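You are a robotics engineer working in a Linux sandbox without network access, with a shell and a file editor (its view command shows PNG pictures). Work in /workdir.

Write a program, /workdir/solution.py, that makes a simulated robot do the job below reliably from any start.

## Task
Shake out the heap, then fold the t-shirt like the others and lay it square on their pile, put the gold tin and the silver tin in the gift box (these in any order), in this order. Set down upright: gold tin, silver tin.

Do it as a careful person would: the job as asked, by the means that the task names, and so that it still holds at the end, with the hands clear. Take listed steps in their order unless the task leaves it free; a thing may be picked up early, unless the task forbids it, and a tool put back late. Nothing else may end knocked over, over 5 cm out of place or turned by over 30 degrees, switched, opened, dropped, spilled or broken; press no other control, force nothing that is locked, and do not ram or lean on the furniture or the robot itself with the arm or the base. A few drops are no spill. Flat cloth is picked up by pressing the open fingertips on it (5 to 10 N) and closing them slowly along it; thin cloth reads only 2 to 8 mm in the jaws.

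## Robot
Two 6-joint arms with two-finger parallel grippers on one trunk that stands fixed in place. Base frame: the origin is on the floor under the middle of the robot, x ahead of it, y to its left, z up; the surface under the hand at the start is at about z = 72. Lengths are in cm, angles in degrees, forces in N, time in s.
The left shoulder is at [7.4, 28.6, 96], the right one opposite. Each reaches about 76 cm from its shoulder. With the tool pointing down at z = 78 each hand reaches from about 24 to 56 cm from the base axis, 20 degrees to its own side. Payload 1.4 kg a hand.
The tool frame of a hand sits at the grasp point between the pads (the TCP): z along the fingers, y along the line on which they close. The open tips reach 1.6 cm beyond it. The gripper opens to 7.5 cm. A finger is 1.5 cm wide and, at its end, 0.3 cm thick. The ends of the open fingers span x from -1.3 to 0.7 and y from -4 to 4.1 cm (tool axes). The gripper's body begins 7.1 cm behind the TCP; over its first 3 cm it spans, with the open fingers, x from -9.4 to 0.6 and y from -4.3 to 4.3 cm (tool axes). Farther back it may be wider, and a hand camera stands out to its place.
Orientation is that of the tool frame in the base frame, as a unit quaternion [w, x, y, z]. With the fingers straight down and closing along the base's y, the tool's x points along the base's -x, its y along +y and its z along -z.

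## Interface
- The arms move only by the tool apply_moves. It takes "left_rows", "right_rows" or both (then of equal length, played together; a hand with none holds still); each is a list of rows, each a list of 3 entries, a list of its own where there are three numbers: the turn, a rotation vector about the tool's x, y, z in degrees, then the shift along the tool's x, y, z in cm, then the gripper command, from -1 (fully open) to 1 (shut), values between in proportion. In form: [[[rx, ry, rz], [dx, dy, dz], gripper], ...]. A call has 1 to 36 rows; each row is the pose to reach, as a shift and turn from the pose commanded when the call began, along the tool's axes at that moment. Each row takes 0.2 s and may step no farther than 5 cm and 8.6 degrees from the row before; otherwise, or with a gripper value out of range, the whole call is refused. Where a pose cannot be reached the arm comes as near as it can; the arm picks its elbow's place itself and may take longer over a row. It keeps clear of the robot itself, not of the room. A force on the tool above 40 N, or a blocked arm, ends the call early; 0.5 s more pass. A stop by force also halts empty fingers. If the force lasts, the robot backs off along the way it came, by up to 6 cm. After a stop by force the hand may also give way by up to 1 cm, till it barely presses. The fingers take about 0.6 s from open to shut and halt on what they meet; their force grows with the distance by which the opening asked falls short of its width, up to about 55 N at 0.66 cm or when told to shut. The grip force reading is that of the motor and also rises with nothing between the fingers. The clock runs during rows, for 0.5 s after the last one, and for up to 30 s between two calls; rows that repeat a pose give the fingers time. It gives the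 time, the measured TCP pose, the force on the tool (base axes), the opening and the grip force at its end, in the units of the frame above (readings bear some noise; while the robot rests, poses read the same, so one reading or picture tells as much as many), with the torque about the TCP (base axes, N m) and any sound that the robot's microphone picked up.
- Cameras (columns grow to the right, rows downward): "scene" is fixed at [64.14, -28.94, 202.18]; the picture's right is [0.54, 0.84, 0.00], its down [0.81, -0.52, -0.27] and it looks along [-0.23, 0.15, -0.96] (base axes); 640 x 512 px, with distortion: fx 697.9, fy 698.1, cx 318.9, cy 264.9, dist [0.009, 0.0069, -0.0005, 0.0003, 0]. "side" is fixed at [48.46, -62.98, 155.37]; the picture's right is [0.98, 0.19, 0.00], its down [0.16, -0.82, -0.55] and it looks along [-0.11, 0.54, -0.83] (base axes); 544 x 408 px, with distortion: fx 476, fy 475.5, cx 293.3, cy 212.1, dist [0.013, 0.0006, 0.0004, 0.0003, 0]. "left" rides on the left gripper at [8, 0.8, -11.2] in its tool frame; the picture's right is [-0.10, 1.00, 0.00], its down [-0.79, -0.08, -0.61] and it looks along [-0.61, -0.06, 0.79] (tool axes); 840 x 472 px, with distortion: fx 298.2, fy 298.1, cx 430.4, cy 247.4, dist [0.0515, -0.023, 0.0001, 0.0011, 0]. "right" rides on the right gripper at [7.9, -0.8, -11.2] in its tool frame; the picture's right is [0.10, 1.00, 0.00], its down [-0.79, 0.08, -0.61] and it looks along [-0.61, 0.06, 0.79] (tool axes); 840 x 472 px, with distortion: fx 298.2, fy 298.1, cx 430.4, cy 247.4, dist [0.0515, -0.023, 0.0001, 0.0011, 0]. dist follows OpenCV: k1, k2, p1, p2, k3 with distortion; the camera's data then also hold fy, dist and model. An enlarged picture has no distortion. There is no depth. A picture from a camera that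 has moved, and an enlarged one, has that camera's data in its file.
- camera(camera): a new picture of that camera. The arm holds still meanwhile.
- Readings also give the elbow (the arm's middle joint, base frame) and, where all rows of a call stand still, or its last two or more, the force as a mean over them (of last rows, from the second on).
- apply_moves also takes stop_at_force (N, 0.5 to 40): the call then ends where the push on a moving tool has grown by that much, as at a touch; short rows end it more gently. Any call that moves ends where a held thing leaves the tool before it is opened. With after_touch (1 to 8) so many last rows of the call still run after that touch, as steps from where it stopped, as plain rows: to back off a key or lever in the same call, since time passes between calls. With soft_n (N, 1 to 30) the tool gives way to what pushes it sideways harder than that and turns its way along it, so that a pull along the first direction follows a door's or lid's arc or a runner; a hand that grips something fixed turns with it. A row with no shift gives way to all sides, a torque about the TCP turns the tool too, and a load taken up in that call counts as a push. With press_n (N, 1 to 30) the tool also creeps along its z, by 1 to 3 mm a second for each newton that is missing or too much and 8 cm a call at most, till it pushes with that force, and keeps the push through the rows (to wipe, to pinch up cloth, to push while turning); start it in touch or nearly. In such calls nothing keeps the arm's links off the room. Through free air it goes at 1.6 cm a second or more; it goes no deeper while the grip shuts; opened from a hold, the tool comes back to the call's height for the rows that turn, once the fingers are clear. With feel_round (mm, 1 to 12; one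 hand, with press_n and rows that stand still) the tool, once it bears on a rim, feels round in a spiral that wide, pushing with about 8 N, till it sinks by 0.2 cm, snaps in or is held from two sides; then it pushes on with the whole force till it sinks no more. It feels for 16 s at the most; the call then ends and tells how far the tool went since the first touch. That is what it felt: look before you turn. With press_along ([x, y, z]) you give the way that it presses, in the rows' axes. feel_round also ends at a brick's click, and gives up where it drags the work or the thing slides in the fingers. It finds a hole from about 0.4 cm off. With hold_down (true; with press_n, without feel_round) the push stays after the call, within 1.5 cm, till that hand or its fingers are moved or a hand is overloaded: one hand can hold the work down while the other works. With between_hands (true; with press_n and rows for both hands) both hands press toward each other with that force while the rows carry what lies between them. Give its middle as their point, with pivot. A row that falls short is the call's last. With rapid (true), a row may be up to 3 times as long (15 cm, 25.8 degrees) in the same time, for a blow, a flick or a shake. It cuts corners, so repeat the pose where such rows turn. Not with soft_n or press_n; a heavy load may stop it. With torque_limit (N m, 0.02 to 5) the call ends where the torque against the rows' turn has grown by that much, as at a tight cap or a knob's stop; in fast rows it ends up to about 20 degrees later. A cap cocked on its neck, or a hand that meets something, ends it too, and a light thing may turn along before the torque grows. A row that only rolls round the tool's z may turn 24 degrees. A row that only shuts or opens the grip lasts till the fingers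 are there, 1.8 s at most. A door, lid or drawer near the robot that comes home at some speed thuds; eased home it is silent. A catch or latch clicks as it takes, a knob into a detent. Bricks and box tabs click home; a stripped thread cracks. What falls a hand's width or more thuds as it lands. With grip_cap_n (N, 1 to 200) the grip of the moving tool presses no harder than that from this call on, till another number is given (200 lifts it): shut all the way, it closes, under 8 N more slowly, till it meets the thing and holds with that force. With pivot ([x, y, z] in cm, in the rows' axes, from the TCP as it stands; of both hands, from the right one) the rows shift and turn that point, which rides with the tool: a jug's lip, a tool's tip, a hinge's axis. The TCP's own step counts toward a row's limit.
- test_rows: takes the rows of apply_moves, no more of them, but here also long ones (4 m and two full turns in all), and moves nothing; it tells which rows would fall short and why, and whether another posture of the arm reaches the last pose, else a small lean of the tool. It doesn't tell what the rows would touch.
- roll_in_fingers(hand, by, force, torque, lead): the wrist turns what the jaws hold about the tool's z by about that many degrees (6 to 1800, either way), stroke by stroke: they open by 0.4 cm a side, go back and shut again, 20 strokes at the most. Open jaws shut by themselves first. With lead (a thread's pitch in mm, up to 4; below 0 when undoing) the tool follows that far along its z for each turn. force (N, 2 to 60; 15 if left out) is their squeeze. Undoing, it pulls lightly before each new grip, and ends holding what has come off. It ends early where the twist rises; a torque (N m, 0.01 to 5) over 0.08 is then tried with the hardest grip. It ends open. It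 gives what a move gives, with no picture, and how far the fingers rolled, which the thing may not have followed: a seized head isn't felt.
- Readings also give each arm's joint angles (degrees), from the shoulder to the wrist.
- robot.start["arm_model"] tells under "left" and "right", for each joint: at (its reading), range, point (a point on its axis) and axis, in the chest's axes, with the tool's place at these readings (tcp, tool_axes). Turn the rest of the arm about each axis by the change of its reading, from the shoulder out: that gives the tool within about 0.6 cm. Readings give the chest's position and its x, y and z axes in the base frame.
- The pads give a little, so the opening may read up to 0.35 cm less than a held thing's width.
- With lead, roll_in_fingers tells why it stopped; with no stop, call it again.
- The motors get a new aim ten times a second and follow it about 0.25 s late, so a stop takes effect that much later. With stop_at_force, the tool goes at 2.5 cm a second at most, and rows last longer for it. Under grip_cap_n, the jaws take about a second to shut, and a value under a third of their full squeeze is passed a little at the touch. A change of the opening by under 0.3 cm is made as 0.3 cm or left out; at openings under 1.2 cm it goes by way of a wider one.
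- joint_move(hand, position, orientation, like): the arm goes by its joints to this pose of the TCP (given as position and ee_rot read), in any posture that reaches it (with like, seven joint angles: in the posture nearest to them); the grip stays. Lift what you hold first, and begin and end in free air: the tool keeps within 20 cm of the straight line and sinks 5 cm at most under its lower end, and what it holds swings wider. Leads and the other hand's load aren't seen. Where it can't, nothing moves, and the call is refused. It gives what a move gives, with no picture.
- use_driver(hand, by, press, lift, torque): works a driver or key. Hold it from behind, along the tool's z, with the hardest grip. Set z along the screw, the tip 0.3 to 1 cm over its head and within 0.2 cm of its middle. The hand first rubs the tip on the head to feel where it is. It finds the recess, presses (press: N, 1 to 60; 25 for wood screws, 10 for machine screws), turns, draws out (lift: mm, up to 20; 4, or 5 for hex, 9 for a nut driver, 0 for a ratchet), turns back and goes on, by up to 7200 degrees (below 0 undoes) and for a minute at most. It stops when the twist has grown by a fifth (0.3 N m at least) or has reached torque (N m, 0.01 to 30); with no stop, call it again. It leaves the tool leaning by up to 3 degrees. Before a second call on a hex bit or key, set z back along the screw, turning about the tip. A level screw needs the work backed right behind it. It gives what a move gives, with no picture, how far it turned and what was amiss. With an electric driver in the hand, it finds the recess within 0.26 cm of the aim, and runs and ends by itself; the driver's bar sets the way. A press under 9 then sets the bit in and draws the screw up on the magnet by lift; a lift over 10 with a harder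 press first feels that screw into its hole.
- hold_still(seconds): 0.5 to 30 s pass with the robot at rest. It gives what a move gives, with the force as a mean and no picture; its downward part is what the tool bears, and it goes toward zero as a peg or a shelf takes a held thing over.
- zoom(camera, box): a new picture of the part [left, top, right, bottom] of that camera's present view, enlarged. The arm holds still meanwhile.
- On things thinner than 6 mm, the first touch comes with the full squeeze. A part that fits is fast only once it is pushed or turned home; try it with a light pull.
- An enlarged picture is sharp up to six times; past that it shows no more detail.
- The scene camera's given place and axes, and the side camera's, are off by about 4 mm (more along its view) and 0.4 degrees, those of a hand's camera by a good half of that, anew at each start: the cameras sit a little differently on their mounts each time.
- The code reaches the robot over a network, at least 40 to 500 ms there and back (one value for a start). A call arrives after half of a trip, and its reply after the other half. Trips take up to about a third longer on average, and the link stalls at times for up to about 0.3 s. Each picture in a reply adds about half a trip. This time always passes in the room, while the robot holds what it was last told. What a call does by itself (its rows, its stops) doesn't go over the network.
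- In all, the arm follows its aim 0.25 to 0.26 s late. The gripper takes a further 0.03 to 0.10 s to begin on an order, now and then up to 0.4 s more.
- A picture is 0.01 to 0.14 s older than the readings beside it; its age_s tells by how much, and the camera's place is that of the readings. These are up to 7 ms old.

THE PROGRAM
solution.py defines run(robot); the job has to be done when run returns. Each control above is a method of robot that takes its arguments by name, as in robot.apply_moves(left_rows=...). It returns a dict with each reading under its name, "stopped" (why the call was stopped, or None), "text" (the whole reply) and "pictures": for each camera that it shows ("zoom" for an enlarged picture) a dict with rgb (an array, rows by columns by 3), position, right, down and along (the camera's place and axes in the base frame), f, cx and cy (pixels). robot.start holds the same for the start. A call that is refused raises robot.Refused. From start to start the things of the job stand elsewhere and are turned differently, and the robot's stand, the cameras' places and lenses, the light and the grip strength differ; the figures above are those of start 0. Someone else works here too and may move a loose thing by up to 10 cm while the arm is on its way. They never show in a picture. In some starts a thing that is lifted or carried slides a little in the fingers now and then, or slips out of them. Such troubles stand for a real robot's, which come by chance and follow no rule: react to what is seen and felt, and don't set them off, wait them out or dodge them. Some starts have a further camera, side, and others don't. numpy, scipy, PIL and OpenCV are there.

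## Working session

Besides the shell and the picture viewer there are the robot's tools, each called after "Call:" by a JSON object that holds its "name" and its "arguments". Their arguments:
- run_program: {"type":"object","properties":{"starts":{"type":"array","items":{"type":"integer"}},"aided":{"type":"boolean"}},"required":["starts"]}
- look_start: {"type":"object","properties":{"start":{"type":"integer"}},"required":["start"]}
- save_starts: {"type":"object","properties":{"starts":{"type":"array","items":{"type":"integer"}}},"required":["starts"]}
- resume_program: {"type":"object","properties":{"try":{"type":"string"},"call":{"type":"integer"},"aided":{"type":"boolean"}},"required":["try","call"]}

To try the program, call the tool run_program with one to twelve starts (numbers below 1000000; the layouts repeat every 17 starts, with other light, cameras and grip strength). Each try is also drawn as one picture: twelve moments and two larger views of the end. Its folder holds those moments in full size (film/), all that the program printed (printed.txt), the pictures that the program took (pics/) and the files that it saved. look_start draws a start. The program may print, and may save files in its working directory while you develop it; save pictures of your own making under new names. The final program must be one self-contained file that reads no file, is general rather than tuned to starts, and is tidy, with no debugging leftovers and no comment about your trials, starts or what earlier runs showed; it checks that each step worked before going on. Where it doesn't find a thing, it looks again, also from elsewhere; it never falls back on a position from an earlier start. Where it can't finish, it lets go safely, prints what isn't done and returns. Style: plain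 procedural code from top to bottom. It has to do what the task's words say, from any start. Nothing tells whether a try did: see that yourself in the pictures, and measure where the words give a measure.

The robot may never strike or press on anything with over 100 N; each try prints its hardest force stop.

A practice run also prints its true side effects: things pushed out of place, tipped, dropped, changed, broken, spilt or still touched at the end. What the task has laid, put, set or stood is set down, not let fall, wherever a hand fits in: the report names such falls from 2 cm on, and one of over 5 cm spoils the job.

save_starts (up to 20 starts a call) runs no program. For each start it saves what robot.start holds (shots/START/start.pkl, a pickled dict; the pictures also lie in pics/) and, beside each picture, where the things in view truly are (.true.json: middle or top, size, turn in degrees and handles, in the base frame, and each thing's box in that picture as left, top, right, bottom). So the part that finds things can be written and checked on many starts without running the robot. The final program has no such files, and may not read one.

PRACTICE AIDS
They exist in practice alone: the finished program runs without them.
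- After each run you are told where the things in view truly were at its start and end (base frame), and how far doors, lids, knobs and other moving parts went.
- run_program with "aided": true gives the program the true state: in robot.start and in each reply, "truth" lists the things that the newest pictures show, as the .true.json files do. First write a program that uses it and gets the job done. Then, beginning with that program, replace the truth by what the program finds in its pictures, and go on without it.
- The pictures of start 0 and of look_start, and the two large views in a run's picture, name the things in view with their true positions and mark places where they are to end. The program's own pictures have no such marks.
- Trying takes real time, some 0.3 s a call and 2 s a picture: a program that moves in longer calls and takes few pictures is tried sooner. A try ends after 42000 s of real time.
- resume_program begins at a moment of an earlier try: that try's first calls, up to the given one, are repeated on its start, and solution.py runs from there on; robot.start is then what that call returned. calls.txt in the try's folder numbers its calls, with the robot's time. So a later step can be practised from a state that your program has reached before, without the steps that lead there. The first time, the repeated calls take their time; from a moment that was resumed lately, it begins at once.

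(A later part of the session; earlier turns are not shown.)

```bash
cd /workdir && ls && wc -l src/*
```

```text
__pycache__
coll.py
dev.py
dry.py
e1.py
e2.py
e3.py
e4.py
kin.py
lg.sh
mk.sh
old
pics
pm.py
runs
shots
solution.py
src
start0
tl.py
tmp
tools_mont.py
vm.py
xlib.py
  261 src/a_motion.py
  268 src/b_vision.py
  191 src/c_things.py
  364 src/d_cloth.py
  132 src/e_pile.py
   47 src/t1.py
   24 src/t2.py
   67 src/x_debug.py
 1354 total
```

```bash
cd /workdir && cat src/a_motion.py src/b_vision.py
```

```text
import math

import cv2
import numpy as np
from scipy.spatial.transform import Rotation

TABLE = 72.0
HANDS = ('left', 'right')
SIDE = {'left': 1, 'right': -1}
OTHER = {'left': 'right', 'right': 'left'}
JOINT_LOW = (-148, -88, 2, -88, 2, -118)
JOINT_HIGH = (173, 118, 175, 88, 178, 118)
UPPER_ARM, FOREARM = 26.4, 25.22
JOINT_STIFFNESS = np.array([8000, 8000, 1000])  # shoulder, elbow, wrist in N cm per radian

# A hand's pose is [x, y, z, bearing, tilt, roll, opening]: the fingers lean by
# tilt from straight down toward the bearing; with roll 0 the jaws close level.
X, Y, Z, BEARING, TILT, ROLL, OPENING = range(7)
aimed = {}
reading = {}
place = {}


class Failed(Exception):
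    pass


# ---------------------------------------------------------------- geometry

def unit(degrees):
    return np.array([math.cos(math.radians(degrees)), math.sin(math.radians(degrees))])


def heading(v):
    return math.degrees(math.atan2(v[1], v[0]))


def wrap(degrees, period=360.0):
    return (degrees + period / 2) % period - period / 2


def tool_axes(bearing, tilt, roll):
    cb, sb, ct, st, cr, sr = (f(math.radians(a)) for a in (bearing, tilt, roll) for f in (math.cos, math.sin))
    x, y = (-ct * cb, -ct * sb, -st), (-sb, cb, 0.0)
    return ([cr * a - sr * b for a, b in zip(x, y)], [cr * b + sr * a for a, b in zip(x, y)],
            [st * cb, st * sb, -ct])


def rotation(pose):
    return np.array(tool_axes(*pose[BEARING:OPENING])).T


def posture(hand, pose):
    """The joint angles at a pose in radians, and the cm left to the stretched arm."""
    side = SIDE[hand]
    x, _, z = tool_axes(*pose[BEARING:OPENING])
    wrist = [pose[i] - 4.4 * x[i] - 16.63 * z[i] - o for i, o in enumerate((6, 30 * side, 96))]
    swing = math.atan2(wrist[1], wrist[0])
    c, s = math.cos(swing), math.sin(swing)
    sideways = math.asin(max(-1, min(1, c * z[1] - s * z[0])))
    pitch = math.atan2(-z[2], c * z[0] + s * z[1])
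    pitch += 2 * math.pi * (pitch < -math.pi / 2)
    out = math.hypot(wrist[0], wrist[1]) - 7.4 * math.cos(pitch) - 2
    up = wrist[2] + 7.4 * math.sin(pitch)
    spare = UPPER_ARM + FOREARM - math.hypot(out, up)
    span = min(max(math.hypot(out, up), 2.0), UPPER_ARM + FOREARM - 1e-6)
    shoulder = math.atan2(out, up) - math.acos((UPPER_ARM ** 2 + span ** 2 - FOREARM ** 2) / (2 * UPPER_ARM * span))
    elbow = math.pi + 0.24 - math.acos((UPPER_ARM ** 2 + FOREARM ** 2 - span ** 2) / (2 * UPPER_ARM * FOREARM))
    x0 = (-math.sin(pitch) * c, -math.sin(pitch) * s, -math.cos(pitch))
    y0 = (z[1] * x0[2] - z[2] * x0[1], z[2] * x0[0] - z[0] * x0[2], z[0] * x0[1] - z[1] * x0[0])
    roll = math.atan2(sum(a * b for a, b in zip(x, y0)), sum(a * b for a, b in zip(x, x0)))
    return (-side * swing, shoulder, elbow, pitch - shoulder - elbow + math.pi / 2,
            math.pi / 2 + side * sideways, -side * roll), spare


def joint_margin(hand, pose):
    """Degrees left to the nearest joint limit or to the stretched arm."""
    joints, spare = posture(hand, pose)
    return min(5 * spare, *(min(math.degrees(q) - low, high - math.degrees(q))
                            for q, low, high in zip(joints, JOINT_LOW, JOINT_HIGH)))


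def pressing(hand, pose, force):
    """The pose to command so that the soft arm stays at this one and presses down with that force."""
    (swing, shoulder, elbow, wrist, _, _), _ = posture(hand, pose)
    along = unit(-SIDE[hand] * math.degrees(swing))
    tcp = np.array([(pose[:2] - (6, 30 * SIDE[hand])) @ along, pose[Z]])
    joints = np.cumsum([(2, 96), UPPER_ARM * np.array([math.sin(shoulder), math.cos(shoulder)]),
                        FOREARM * np.array([math.sin(shoulder + elbow - 0.24), math.cos(shoulder + elbow - 0.24)])], 0)
    arms = tcp - joints
    turns = force * arms[:, 0] / JOINT_STIFFNESS
    command = shifted(pose, (*(along * (turns @ arms[:, 1])), -turns @ arms[:, 0]))
    command[TILT] -= math.degrees(turns.sum())
    return command


def outward(hand, point):
    return heading((point[0] - 6, point[1] - 30 * SIDE[hand]))


def with_reach(hand, pose, margin=6):
    """The pose with the nearest tilt that the arm reaches, or None."""
    trial = [float(v) for v in pose]
    for change in range(0, 111, 2):
        for tilt in (pose[TILT] + change, pose[TILT] - change):
            trial[TILT] = tilt
            if min(-10, pose[TILT]) <= tilt <= 110 and joint_margin(hand, trial) > margin:
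                return np.array(trial)
    return None


def at(hand, point, bearing=None, tilt=0, roll=0, opening=None):
    """A pose within reach; close to the trunk the fingers lean back so that the wrist clears it."""
    if tilt == 0 and abs(point[1]) < 40:
        tilt = np.interp(point[0], (25, 31), (-12, 0))
    pose = np.array([*point, outward(hand, point) if bearing is None else bearing, tilt, roll,
                     np.nan if opening is None else opening], float)
    for margin in (13, 8, 3):
        reached = with_reach(hand, pose, margin)
        if reached is not None:
            return reached
    return pose


def shifted(pose, by=(0, 0, 0), opening=None):
    pose = np.array(pose, float)
    pose[:3] += by
    if opening is not None:
        pose[OPENING] = opening
    return pose


# ------------------------------------------------------------------ motion

def position(hand):
    return np.array(reading[hand + '_position'], float)


def gap(hand):
    return reading[hand + '_grip_width']


def measured_axes(hand):
    w, x, y, z = reading[hand + '_ee_rot']
    return Rotation.from_quat([x, y, z, w]).as_matrix()


def take_measured_pose(hand):
    axes = measured_axes(hand)
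    tilt = math.degrees(math.acos(np.clip(-axes[2, 2], -1, 1)))
    bearing = heading(axes[:2, 2])
    plain = np.array(tool_axes(bearing, tilt, 0))
    roll = math.degrees(math.atan2(-axes[:, 0] @ plain[1], axes[:, 0] @ plain[0]))
    if tilt < 4:
        bearing, tilt, roll = heading(-axes[:2, 0]), 0, 0
    elif abs(wrap(bearing - outward(hand, position(hand)))) > 90:
        bearing, tilt, roll = wrap(bearing + 180), -tilt, wrap(roll + 180)
    opening = aimed[hand][OPENING] if hand in aimed else gap(hand)
    aimed[hand] = np.array([*position(hand), bearing, tilt, roll, opening])


def as_rows(hand, poses):
    base = rotation(aimed[hand]).T
    return [[Rotation.from_matrix(base @ rotation(p)).as_rotvec(degrees=True).tolist(),
             (base @ (p[:3] - aimed[hand][:3])).tolist(), float(np.clip(1 - p[OPENING] / 3.75, -1, 1))] for p in poses]


def reaches(robot, hand, *poses):
    rows = as_rows(hand, [shifted(pose, opening=aimed[hand][OPENING]) for pose in poses])
    return 'short' not in robot.test_rows(**{hand + '_rows': rows})['text']


def play(robot, rows, **options):
    """Plays one pose a row for each hand; False if the rows were cut short."""
    count = len(next(iter(rows.values())))
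    for first in range(0, count, 36):
        arguments = {}
        for hand, poses in rows.items():
            arguments[hand + '_rows'] = as_rows(hand, poses[first:first + 36])
            aimed[hand] = poses[first:first + 36][-1].copy()
        reading.update(robot.apply_moves(**arguments, **options))
        leeway = 3 if 'out of reach' in reading['text'] else 9
        astray = any(np.linalg.norm(position(hand) - aimed[hand][:3]) > leeway for hand in rows)
        if reading['stopped'] or astray:
            for hand in rows:
                turning = astray or np.abs(rows[hand][first] - aimed[hand])[BEARING:OPENING].max() > 1
                if turning:
                    take_measured_pose(hand)
                aimed[hand][:3] = position(hand)
            return False
    return True


def plan(legs, step, turn):
    """Rows along straight legs, each a dict of poses, with the tilt kept within reach."""
    hands = [hand for hand in HANDS if any(hand in leg for leg in legs)]
    now = {hand: aimed[hand] for hand in hands}
    rows = {hand: [] for hand in hands}
    for leg in legs:
        goal = {hand: np.where(np.isnan(leg.get(hand, now[hand])), now[hand], leg.get(hand, now[hand]))
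                for hand in hands}
        parts = 1 + int(max(np.abs((goal[h] - now[h])[:OPENING] / [3, 3, 3, 8, 8, 8]).max() for h in hands))
        tracks, effort = {}, np.zeros(parts)
        for hand in hands:
            track = np.linspace(now[hand], goal[hand], parts + 1)
            for pose in track[1:]:
                reached = with_reach(hand, pose, 3 if pose[Z] < TABLE + 12 else 9)
                if reached is not None:
                    pose[TILT] = reached[TILT]
            turns = Rotation.from_matrix([rotation(pose) for pose in track])
            effort = np.maximum(effort, np.maximum(np.linalg.norm(np.diff(track[:, :3], axis=0), axis=1) / step,
                                                   np.degrees((turns[:-1].inv() * turns[1:]).magnitude()) / turn))
            tracks[hand] = track
        effort = np.concatenate([[0], np.cumsum(effort + 1e-6)])
        moments = np.linspace(0, effort[-1], max(int(math.ceil(effort[-1])), leg.get('rows', 1)) + 1)[1:]
        for hand in hands:
            rows[hand] += list(np.stack([np.interp(moments, effort, column) for column in tracks[hand].T], 1))
            now[hand] = tracks[hand][-1]
    return rows


def move(robot, *legs, step=4.7, turn=7.9, **options):
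    """Moves along the legs from where the hands are read to be, which takes out the arms' sag."""
    for hand in HANDS:
        if any(hand in leg for leg in legs):
            aimed[hand][:3] = position(hand)
    return play(robot, plan(legs, step, turn), **options)


def go(robot, *legs, **options):
    if not move(robot, *legs, **options):
        raise Failed('a move was cut short')


def here(hand, by=(0, 0, 0), opening=None):
    return shifted([*position(hand), *aimed[hand][BEARING:]], by, opening)


def parked(hand, opening=None):
    return at(hand, (26, 42, 100) if hand == 'left' else (22, -54, 100), opening=opening)


def park(robot, *hands):
    lifts = {hand: here(hand, (0, 0, max(0, 88 - position(hand)[2]))) for hand in hands}
    move(robot, lifts, {hand: parked(hand) for hand in hands})


def facing(hand, point, yaw, tilt=0):
    """The jaws close across yaw; the fingers lean outward as far as the reach asks."""
    bearing = outward(hand, point)
    return at(hand, point, bearing, tilt, np.clip(wrap(yaw - bearing), -102, 102))


def tips_on(pose, z):
    """The pose shifted so that its fingertips, not its grasp point, are over its place and at this height."""
    return shifted(pose, np.array([0, 0, z + 0.3 - pose[Z]]) - 1.6 * rotation(pose)[:, 2])


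def let_go(robot, *hands, opening=3):
    move(robot, {hand: here(hand, (0, 0, 0.3), opening) for hand in hands})
    move(robot, {hand: here(hand, (0, 0, 10)) for hand in hands})


# ------------------------------------------------------------------ vision
# Pictures are redrawn as maps of a level plane; what a camera doesn't show is NaN.

PIXELS = 4
MAP_X, MAP_Y = np.meshgrid(np.arange(-40, 100, 1 / PIXELS), np.arange(-110, 70, 1 / PIXELS), indexing='ij')
MAP = np.stack([MAP_X, MAP_Y], -1).astype(np.float32)


def turned(points, degrees):
    c, s = unit(degrees)
    return np.asarray(points, float) @ np.array([[c, s], [-s, c]])


def distance(a, b):
    return np.linalg.norm(np.asarray(a)[..., :2] - np.asarray(b)[..., :2], axis=-1)


def project(picture, points):
    offset = np.asarray(points, np.float32) - np.float32(picture['position'])
    depth = offset @ np.float32(picture['along'])
    depth = np.where(depth < 1, np.nan, depth)
    x, y = offset @ np.float32(picture['right']) / depth, offset @ np.float32(picture['down']) / depth
    k1, k2, p1, p2, k3 = picture.get('dist', (0, 0, 0, 0, 0))
    r2 = x * x + y * y
    scale = np.where(r2 > 3.2, np.nan, 1 + r2 * (k1 + r2 * (k2 + r2 * k3)))
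    u = x * scale + 2 * p1 * x * y + p2 * (r2 + 2 * x * x)
    v = y * scale + p1 * (r2 + 2 * y * y) + 2 * p2 * x * y
    return np.stack([picture['cx'] + picture['f'] * u, picture['cy'] + picture.get('fy', picture['f']) * v], -1)


def balanced(rgb):
    """The colours scaled so that the light table is white."""
    rgb = cv2.GaussianBlur(rgb, (0, 0), 0.7).astype(np.float32)
    some = rgb[::4, ::4].reshape(-1, 3)
    some = some[some.min(1) > 0.6 * some.max(1)]
    return rgb / np.median(some[some.sum(1) >= np.percentile(some.sum(1), 60)], 0)


def blank_gripper(picture, hand):
    half = gap(hand) / 2
    finger = [(0.9, -0.2, 1.9), (0.9, 0.5, 1.9), (-1.5, -0.2, 1.9), (1, 3.4, -5), (1, -0.3, -6), (-5, -0.3, -4)]
    parts = [[(x, side * (half + y), z) for x, y, z in finger] for side in (1, -1)]
    parts.append([(x, side * max(4.6, half + 3.2), z) for side in (1, -1) for x, z in ((1, -5.8), (-1, -9), (-6, -4))])
    for part in parts:
        pixels = project(picture, position(hand) + np.array(part) @ measured_axes(hand).T)
        outline = cv2.convexHull(np.int32(pixels[~np.isnan(pixels).any(1)]))
        cv2.fillConvexPoly(picture['colour'], outline, (np.nan,) * 3)


def snap(robot, camera):
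    picture = dict(robot.camera(camera=camera)['pictures'][camera])
    picture['colour'] = balanced(picture['rgb'])
    if camera in HANDS:
        blank_gripper(picture, camera)
    return picture


def top_view(picture, z):
    pixels = project(picture, np.dstack([MAP, np.full_like(MAP[..., 0], z)]))
    return cv2.remap(picture['colour'], np.nan_to_num(pixels, nan=-99).astype(np.float32), None, cv2.INTER_LINEAR,
                     borderValue=(np.nan,) * 3)


def known(view):
    return ~np.isnan(view[..., 0])


def teal(view):
    r, g, b = np.moveaxis(view, -1, 0)
    return (g - r > 0.18 * (g + r)) & (b > 0.8 * g) & (b < 1.2 * g) & (g > 0.05)


def red(view):
    r, g, b = np.moveaxis(view, -1, 0)
    return (r > 1.7 * g) & (r > 1.7 * b) & (g < 1.45 * b) & (r > 0.12)


def ochre(view):
    """The gold tin, the wooden board and the badge on the shirts."""
    r, g, b = np.moveaxis(view, -1, 0)
    return (r > 1.45 * b) & (g > 1.2 * b) & (r > 1.03 * g) & (r < 1.7 * g) & (r > 0.15)


def pale(view, least=0.6):
    return (view.min(-1) > 0.75 * view.max(-1)) & (view.mean(-1) > least)


def morph(mask, operation, radius):
    size = 2 * int(round(radius * PIXELS)) + 1
    disc = cv2.getStructuringElement(cv2.MORPH_ELLIPSE, (size, size))
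    return cv2.morphologyEx(mask.astype(np.uint8), operation, disc) > 0


def patches(mask, least):
    """The connected patches of at least that area, largest first, with their holes filled."""
    outlines = cv2.findContours(mask.astype(np.uint8), cv2.RETR_EXTERNAL, cv2.CHAIN_APPROX_NONE)[0]
    outlines = [o for o in outlines if cv2.contourArea(o) >= least * PIXELS ** 2]
    return [cv2.drawContours(np.zeros(mask.shape, np.uint8), [o], -1, 1, -1) > 0
            for o in sorted(outlines, key=cv2.contourArea, reverse=True)]


def sample(image, points):
    index = np.round((np.asarray(points) - MAP[0, 0]) * PIXELS).astype(int)
    return image[np.clip(index[..., 0], 0, image.shape[0] - 1), np.clip(index[..., 1], 0, image.shape[1] - 1)]


def grid(reach):
    steps = np.arange(-int(reach * PIXELS), int(reach * PIXELS) + 1) / PIXELS
    return np.stack(np.meshgrid(steps, steps, indexing='ij'), -1)


def depth_in(points, centre, angle, size):
    """How far the points lie inside a rectangle; below zero outside it."""
    return np.min(np.array(size) / 2 - abs(turned(points - np.asarray(centre), -angle)), -1)


def fit_rectangle(score, size, near, reach, angles, band=1.5):
    """The centre, angle and quality of the rectangle with most score inside and least outside its border.

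    Only a band along the border counts; with none, the whole inside does.
    """
    offsets = grid(int(math.hypot(*size) / 2 + 2))
    near = np.round(np.asarray(near[:2], float) * PIXELS) / PIXELS
    window = np.nan_to_num(sample(score, near + grid(offsets.max() + reach))).astype(np.float32)

    def best_at(angle):
        depth = depth_in(offsets, (0, 0), angle, size)
        kernel = np.float32(np.clip(3 * depth, -1, 1) * np.clip(band - abs(depth), 0, 1) if band else depth > 0)
        response = cv2.matchTemplate(window, kernel, cv2.TM_CCORR) / abs(kernel).sum()
        return near + grid(reach).reshape(-1, 2)[response.argmax()], float(angle), float(response.max())

    rough = max(map(best_at, angles), key=lambda fit: fit[2])
    return max(map(best_at, rough[1] + np.arange(-3, 3.1, 0.5)), key=lambda fit: fit[2])


# ------------------------------------------------------ tray, box and tins

TRAY_SIZE, TRAY_FLOOR = (27.0, 15.0), 72.4
BOX_SIZE, BOX_FLOOR, BOX_RIM = (12.5, 12.5), 72.8, 77.4
TIN_RADIUS, TIN_HEIGHT = 2.05, 5.8


def footprint(picture, colour, low, high):
    """1 under an upright thing of this colour, -1 beside it and 0 where the picture doesn't tell."""
    views = [top_view(picture, z) for z in (low, high)]
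    beside = (known(views[0]) & ~colour(views[0])) | (known(views[1]) & ~colour(views[1]))
    return (colour(views[0]) & colour(views[1])).astype(np.float32) - beside


def find_box(picture, near=None):
    score = footprint(picture, red, TRAY_FLOOR + 0.2, BOX_RIM)
    guesses = [MAP[patch].mean(0) for patch in patches(score > 0, 40)[:4]] if near is None else [near]
    fits = [fit_rectangle(score, BOX_SIZE, guess, 11, range(-45, 45, 5)) for guess in guesses]
    best = max(fits, key=lambda fit: fit[2], default=None)
    return best if best and best[2] > (0.62 if near is None else 0.35) else None


def find_tray(picture, near, angles):
    view = top_view(picture, TRAY_FLOOR + 0.3)
    around = view.mean(-1)[(distance(MAP, near) < 24) & pale(view, 0.3)]
    light = np.percentile(around, 70) if len(around) else 1
    score = np.clip((0.68 - view.mean(-1) / light) / 0.15, -1, 1) * (view.min(-1) > 0.6 * view.max(-1))
    fit = fit_rectangle(score, TRAY_SIZE, near, 12, angles)
    return fit if fit[2] > 0.25 else None


def find_tin(picture, kind, near, reach):
    """The middle of the gold or the silver tin, from the outline of its lid, sides and foot, or None."""
    eye, lid = np.array(picture['position']), TRAY_FLOOR + TIN_HEIGHT
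    view = top_view(picture, lid)
    slopes = np.stack(np.gradient(cv2.GaussianBlur(np.log(view + 0.1), (0, 0), 0.6), axis=(0, 1)), -1)
    spots = np.round(np.asarray(near[:2]) * PIXELS) / PIXELS + grid(reach)

    def edge(angle, depth):
        points = eye[:2] + (spots + TIN_RADIUS * unit(angle) - eye[:2]) * (eye[2] - lid) / (eye[2] - lid + depth)
        slope = np.nan_to_num(sample(slopes, points))
        across, along = (np.linalg.norm(slope @ unit(angle + turn), axis=-1) for turn in (0, 90))
        return (across - along) / (np.hypot(across, along) + 0.05)

    outline = [(angle, 0) for angle in range(0, 360, 15)]
    if eye[2] < lid + 30:
        front = heading(eye[:2] - near[:2])
        outline += [(front + side * 80, depth) for side in (1, -1) for depth in (1, 2, 3, 4, 5)]
        outline += [(front + angle, TIN_HEIGHT) for angle in range(-75, 76, 15)]
    colour = ochre(view) if kind == 'gold' else pale(view, 0.15 if eye[2] < lid + 30 else 0.42)
    share = np.mean([sample(colour, spots + 1.4 * unit(angle)) for angle in range(0, 360, 30)], 0)
    score = np.mean([edge(*point) for point in outline], 0) * np.clip(share / 0.6, 0, 1)
    log('tin', kind, score.max())
    return spots[score > 0.95 * score.max()].mean(0) if score.max() > 0.25 else None


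def find_edge(view, tray):
    """The direction across the table's near edge and the edge's distance from the robot's axis."""
    shade = np.where(pale(view, 0.2), np.log(view.mean(-1) + 0.05), np.nan)
    along = np.arange(-45, 45, 0.5)[:, None]
    steps = []
    for angle in range(round(tray[1]) - 28, round(tray[1]) + 29):
        across = tray[0] @ unit(angle) + np.arange(-32, -10, 0.25)[:, None, None]
        lines = sample(shade, across * unit(angle) + (along + tray[0] @ unit(angle + 90)) * unit(angle + 90))
        rises = np.clip(np.minimum(lines[6:], lines[5:-1]) - np.maximum(lines[:-6], lines[1:-5]), -0.2, 0.2)
        seam = np.clip(lines[5:-1] - np.fmin(lines[2:-4], lines[3:-3]), 0, 0.2)
        score = np.nansum((rises + seam) * (lines[6:] > -0.35), 1)
        steps.append((score.max(), angle, float(across[score.argmax() + 3, 0, 0])))
    return max(steps)[1:]


# ----------------------------------------------------------- pile and table

PILE_SIZE, PILE_TOP = (24.4, 21.5), 78.8
BOARD_SIZE, BOARD_TOP = (30.0, 25.0), 72.6


def cloth_colour(view):
    """The shirts' teal with their print."""
    plain = teal(view)
    return plain | (known(view) & morph(plain, cv2.MORPH_CLOSE, 0.75))


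def badge(view):
    return morph(ochre(view) & morph(teal(view), cv2.MORPH_CLOSE, 5), cv2.MORPH_OPEN, 0.5)


def find_pile(picture, near=None):
    """The middle of the pile and the direction from its badge to its collar, or None."""
    score = footprint(picture, lambda view: cloth_colour(view) | badge(view), BOARD_TOP + 1, PILE_TOP - 1)
    if near is None:
        board = morph(ochre(top_view(picture, BOARD_TOP)), cv2.MORPH_OPEN, 0.25)
        found = patches(score > 0, 200)
        if not found:
            return None
        near = MAP[max(found, key=lambda patch: (morph(patch, cv2.MORPH_DILATE, 5) & ~patch & board).sum())].mean(0)
    centre, angle, quality = fit_rectangle(score, (23, 23), near, 9, range(-45, 45, 5))
    mark = badge(top_view(picture, PILE_TOP)) & (depth_in(MAP, centre, angle, (23, 23)) > 0)
    if quality < 0.2 or mark.sum() < 4 * PIXELS ** 2:
        return None
    upward = heading(centre - MAP[mark].mean(0))
    return fit_rectangle(score, PILE_SIZE, centre, 3, upward + wrap(angle - upward, 90) + np.arange(-5, 6, 5))


def arm_shadow(picture, z):
    """The part of the map that the arms hide from a fixed camera."""
    shadow = np.zeros(MAP_X.shape, np.uint8)
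    eye = np.array(picture['position'])
    for hand in HANDS:
        axes = measured_axes(hand)
        wrist = position(hand) - 4.4 * axes[:, 0] - 14 * axes[:, 2]
        elbow = np.array(reading[hand + '_elbow'])
        upper = wrist - 8 * axes[:, 2]
        chain = [(6, 30 * SIDE[hand], 96), elbow, upper, wrist]
        for point in np.vstack([np.linspace(a, b, 10) for a, b in zip(chain, chain[1:])]):
            scale = (eye[2] - z) / max(eye[2] - point[2], 10)
            row, column = (eye[:2] + (point[:2] - eye[:2]) * scale - MAP[0, 0]) * PIXELS
            cv2.circle(shadow, (int(column), int(row)), int(6 * scale * PIXELS), 1, -1)
    return shadow > 0


def overview(robot, z, wanted):
    """The scene camera's map, filled in from the side camera where it lacks something wanted."""
    view = np.full((*MAP_X.shape, 3), np.nan, np.float32)
    for camera in ('scene', 'side'):
        if camera in place['cameras'] and (wanted & ~known(view)).sum() > 8 * PIXELS ** 2:
            picture = snap(robot, camera)
            more = top_view(picture, z)
            fresh = ~known(view) & (~arm_shadow(picture, z) | cloth_colour(more))
            view[fresh] = more[fresh]
    return view
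```

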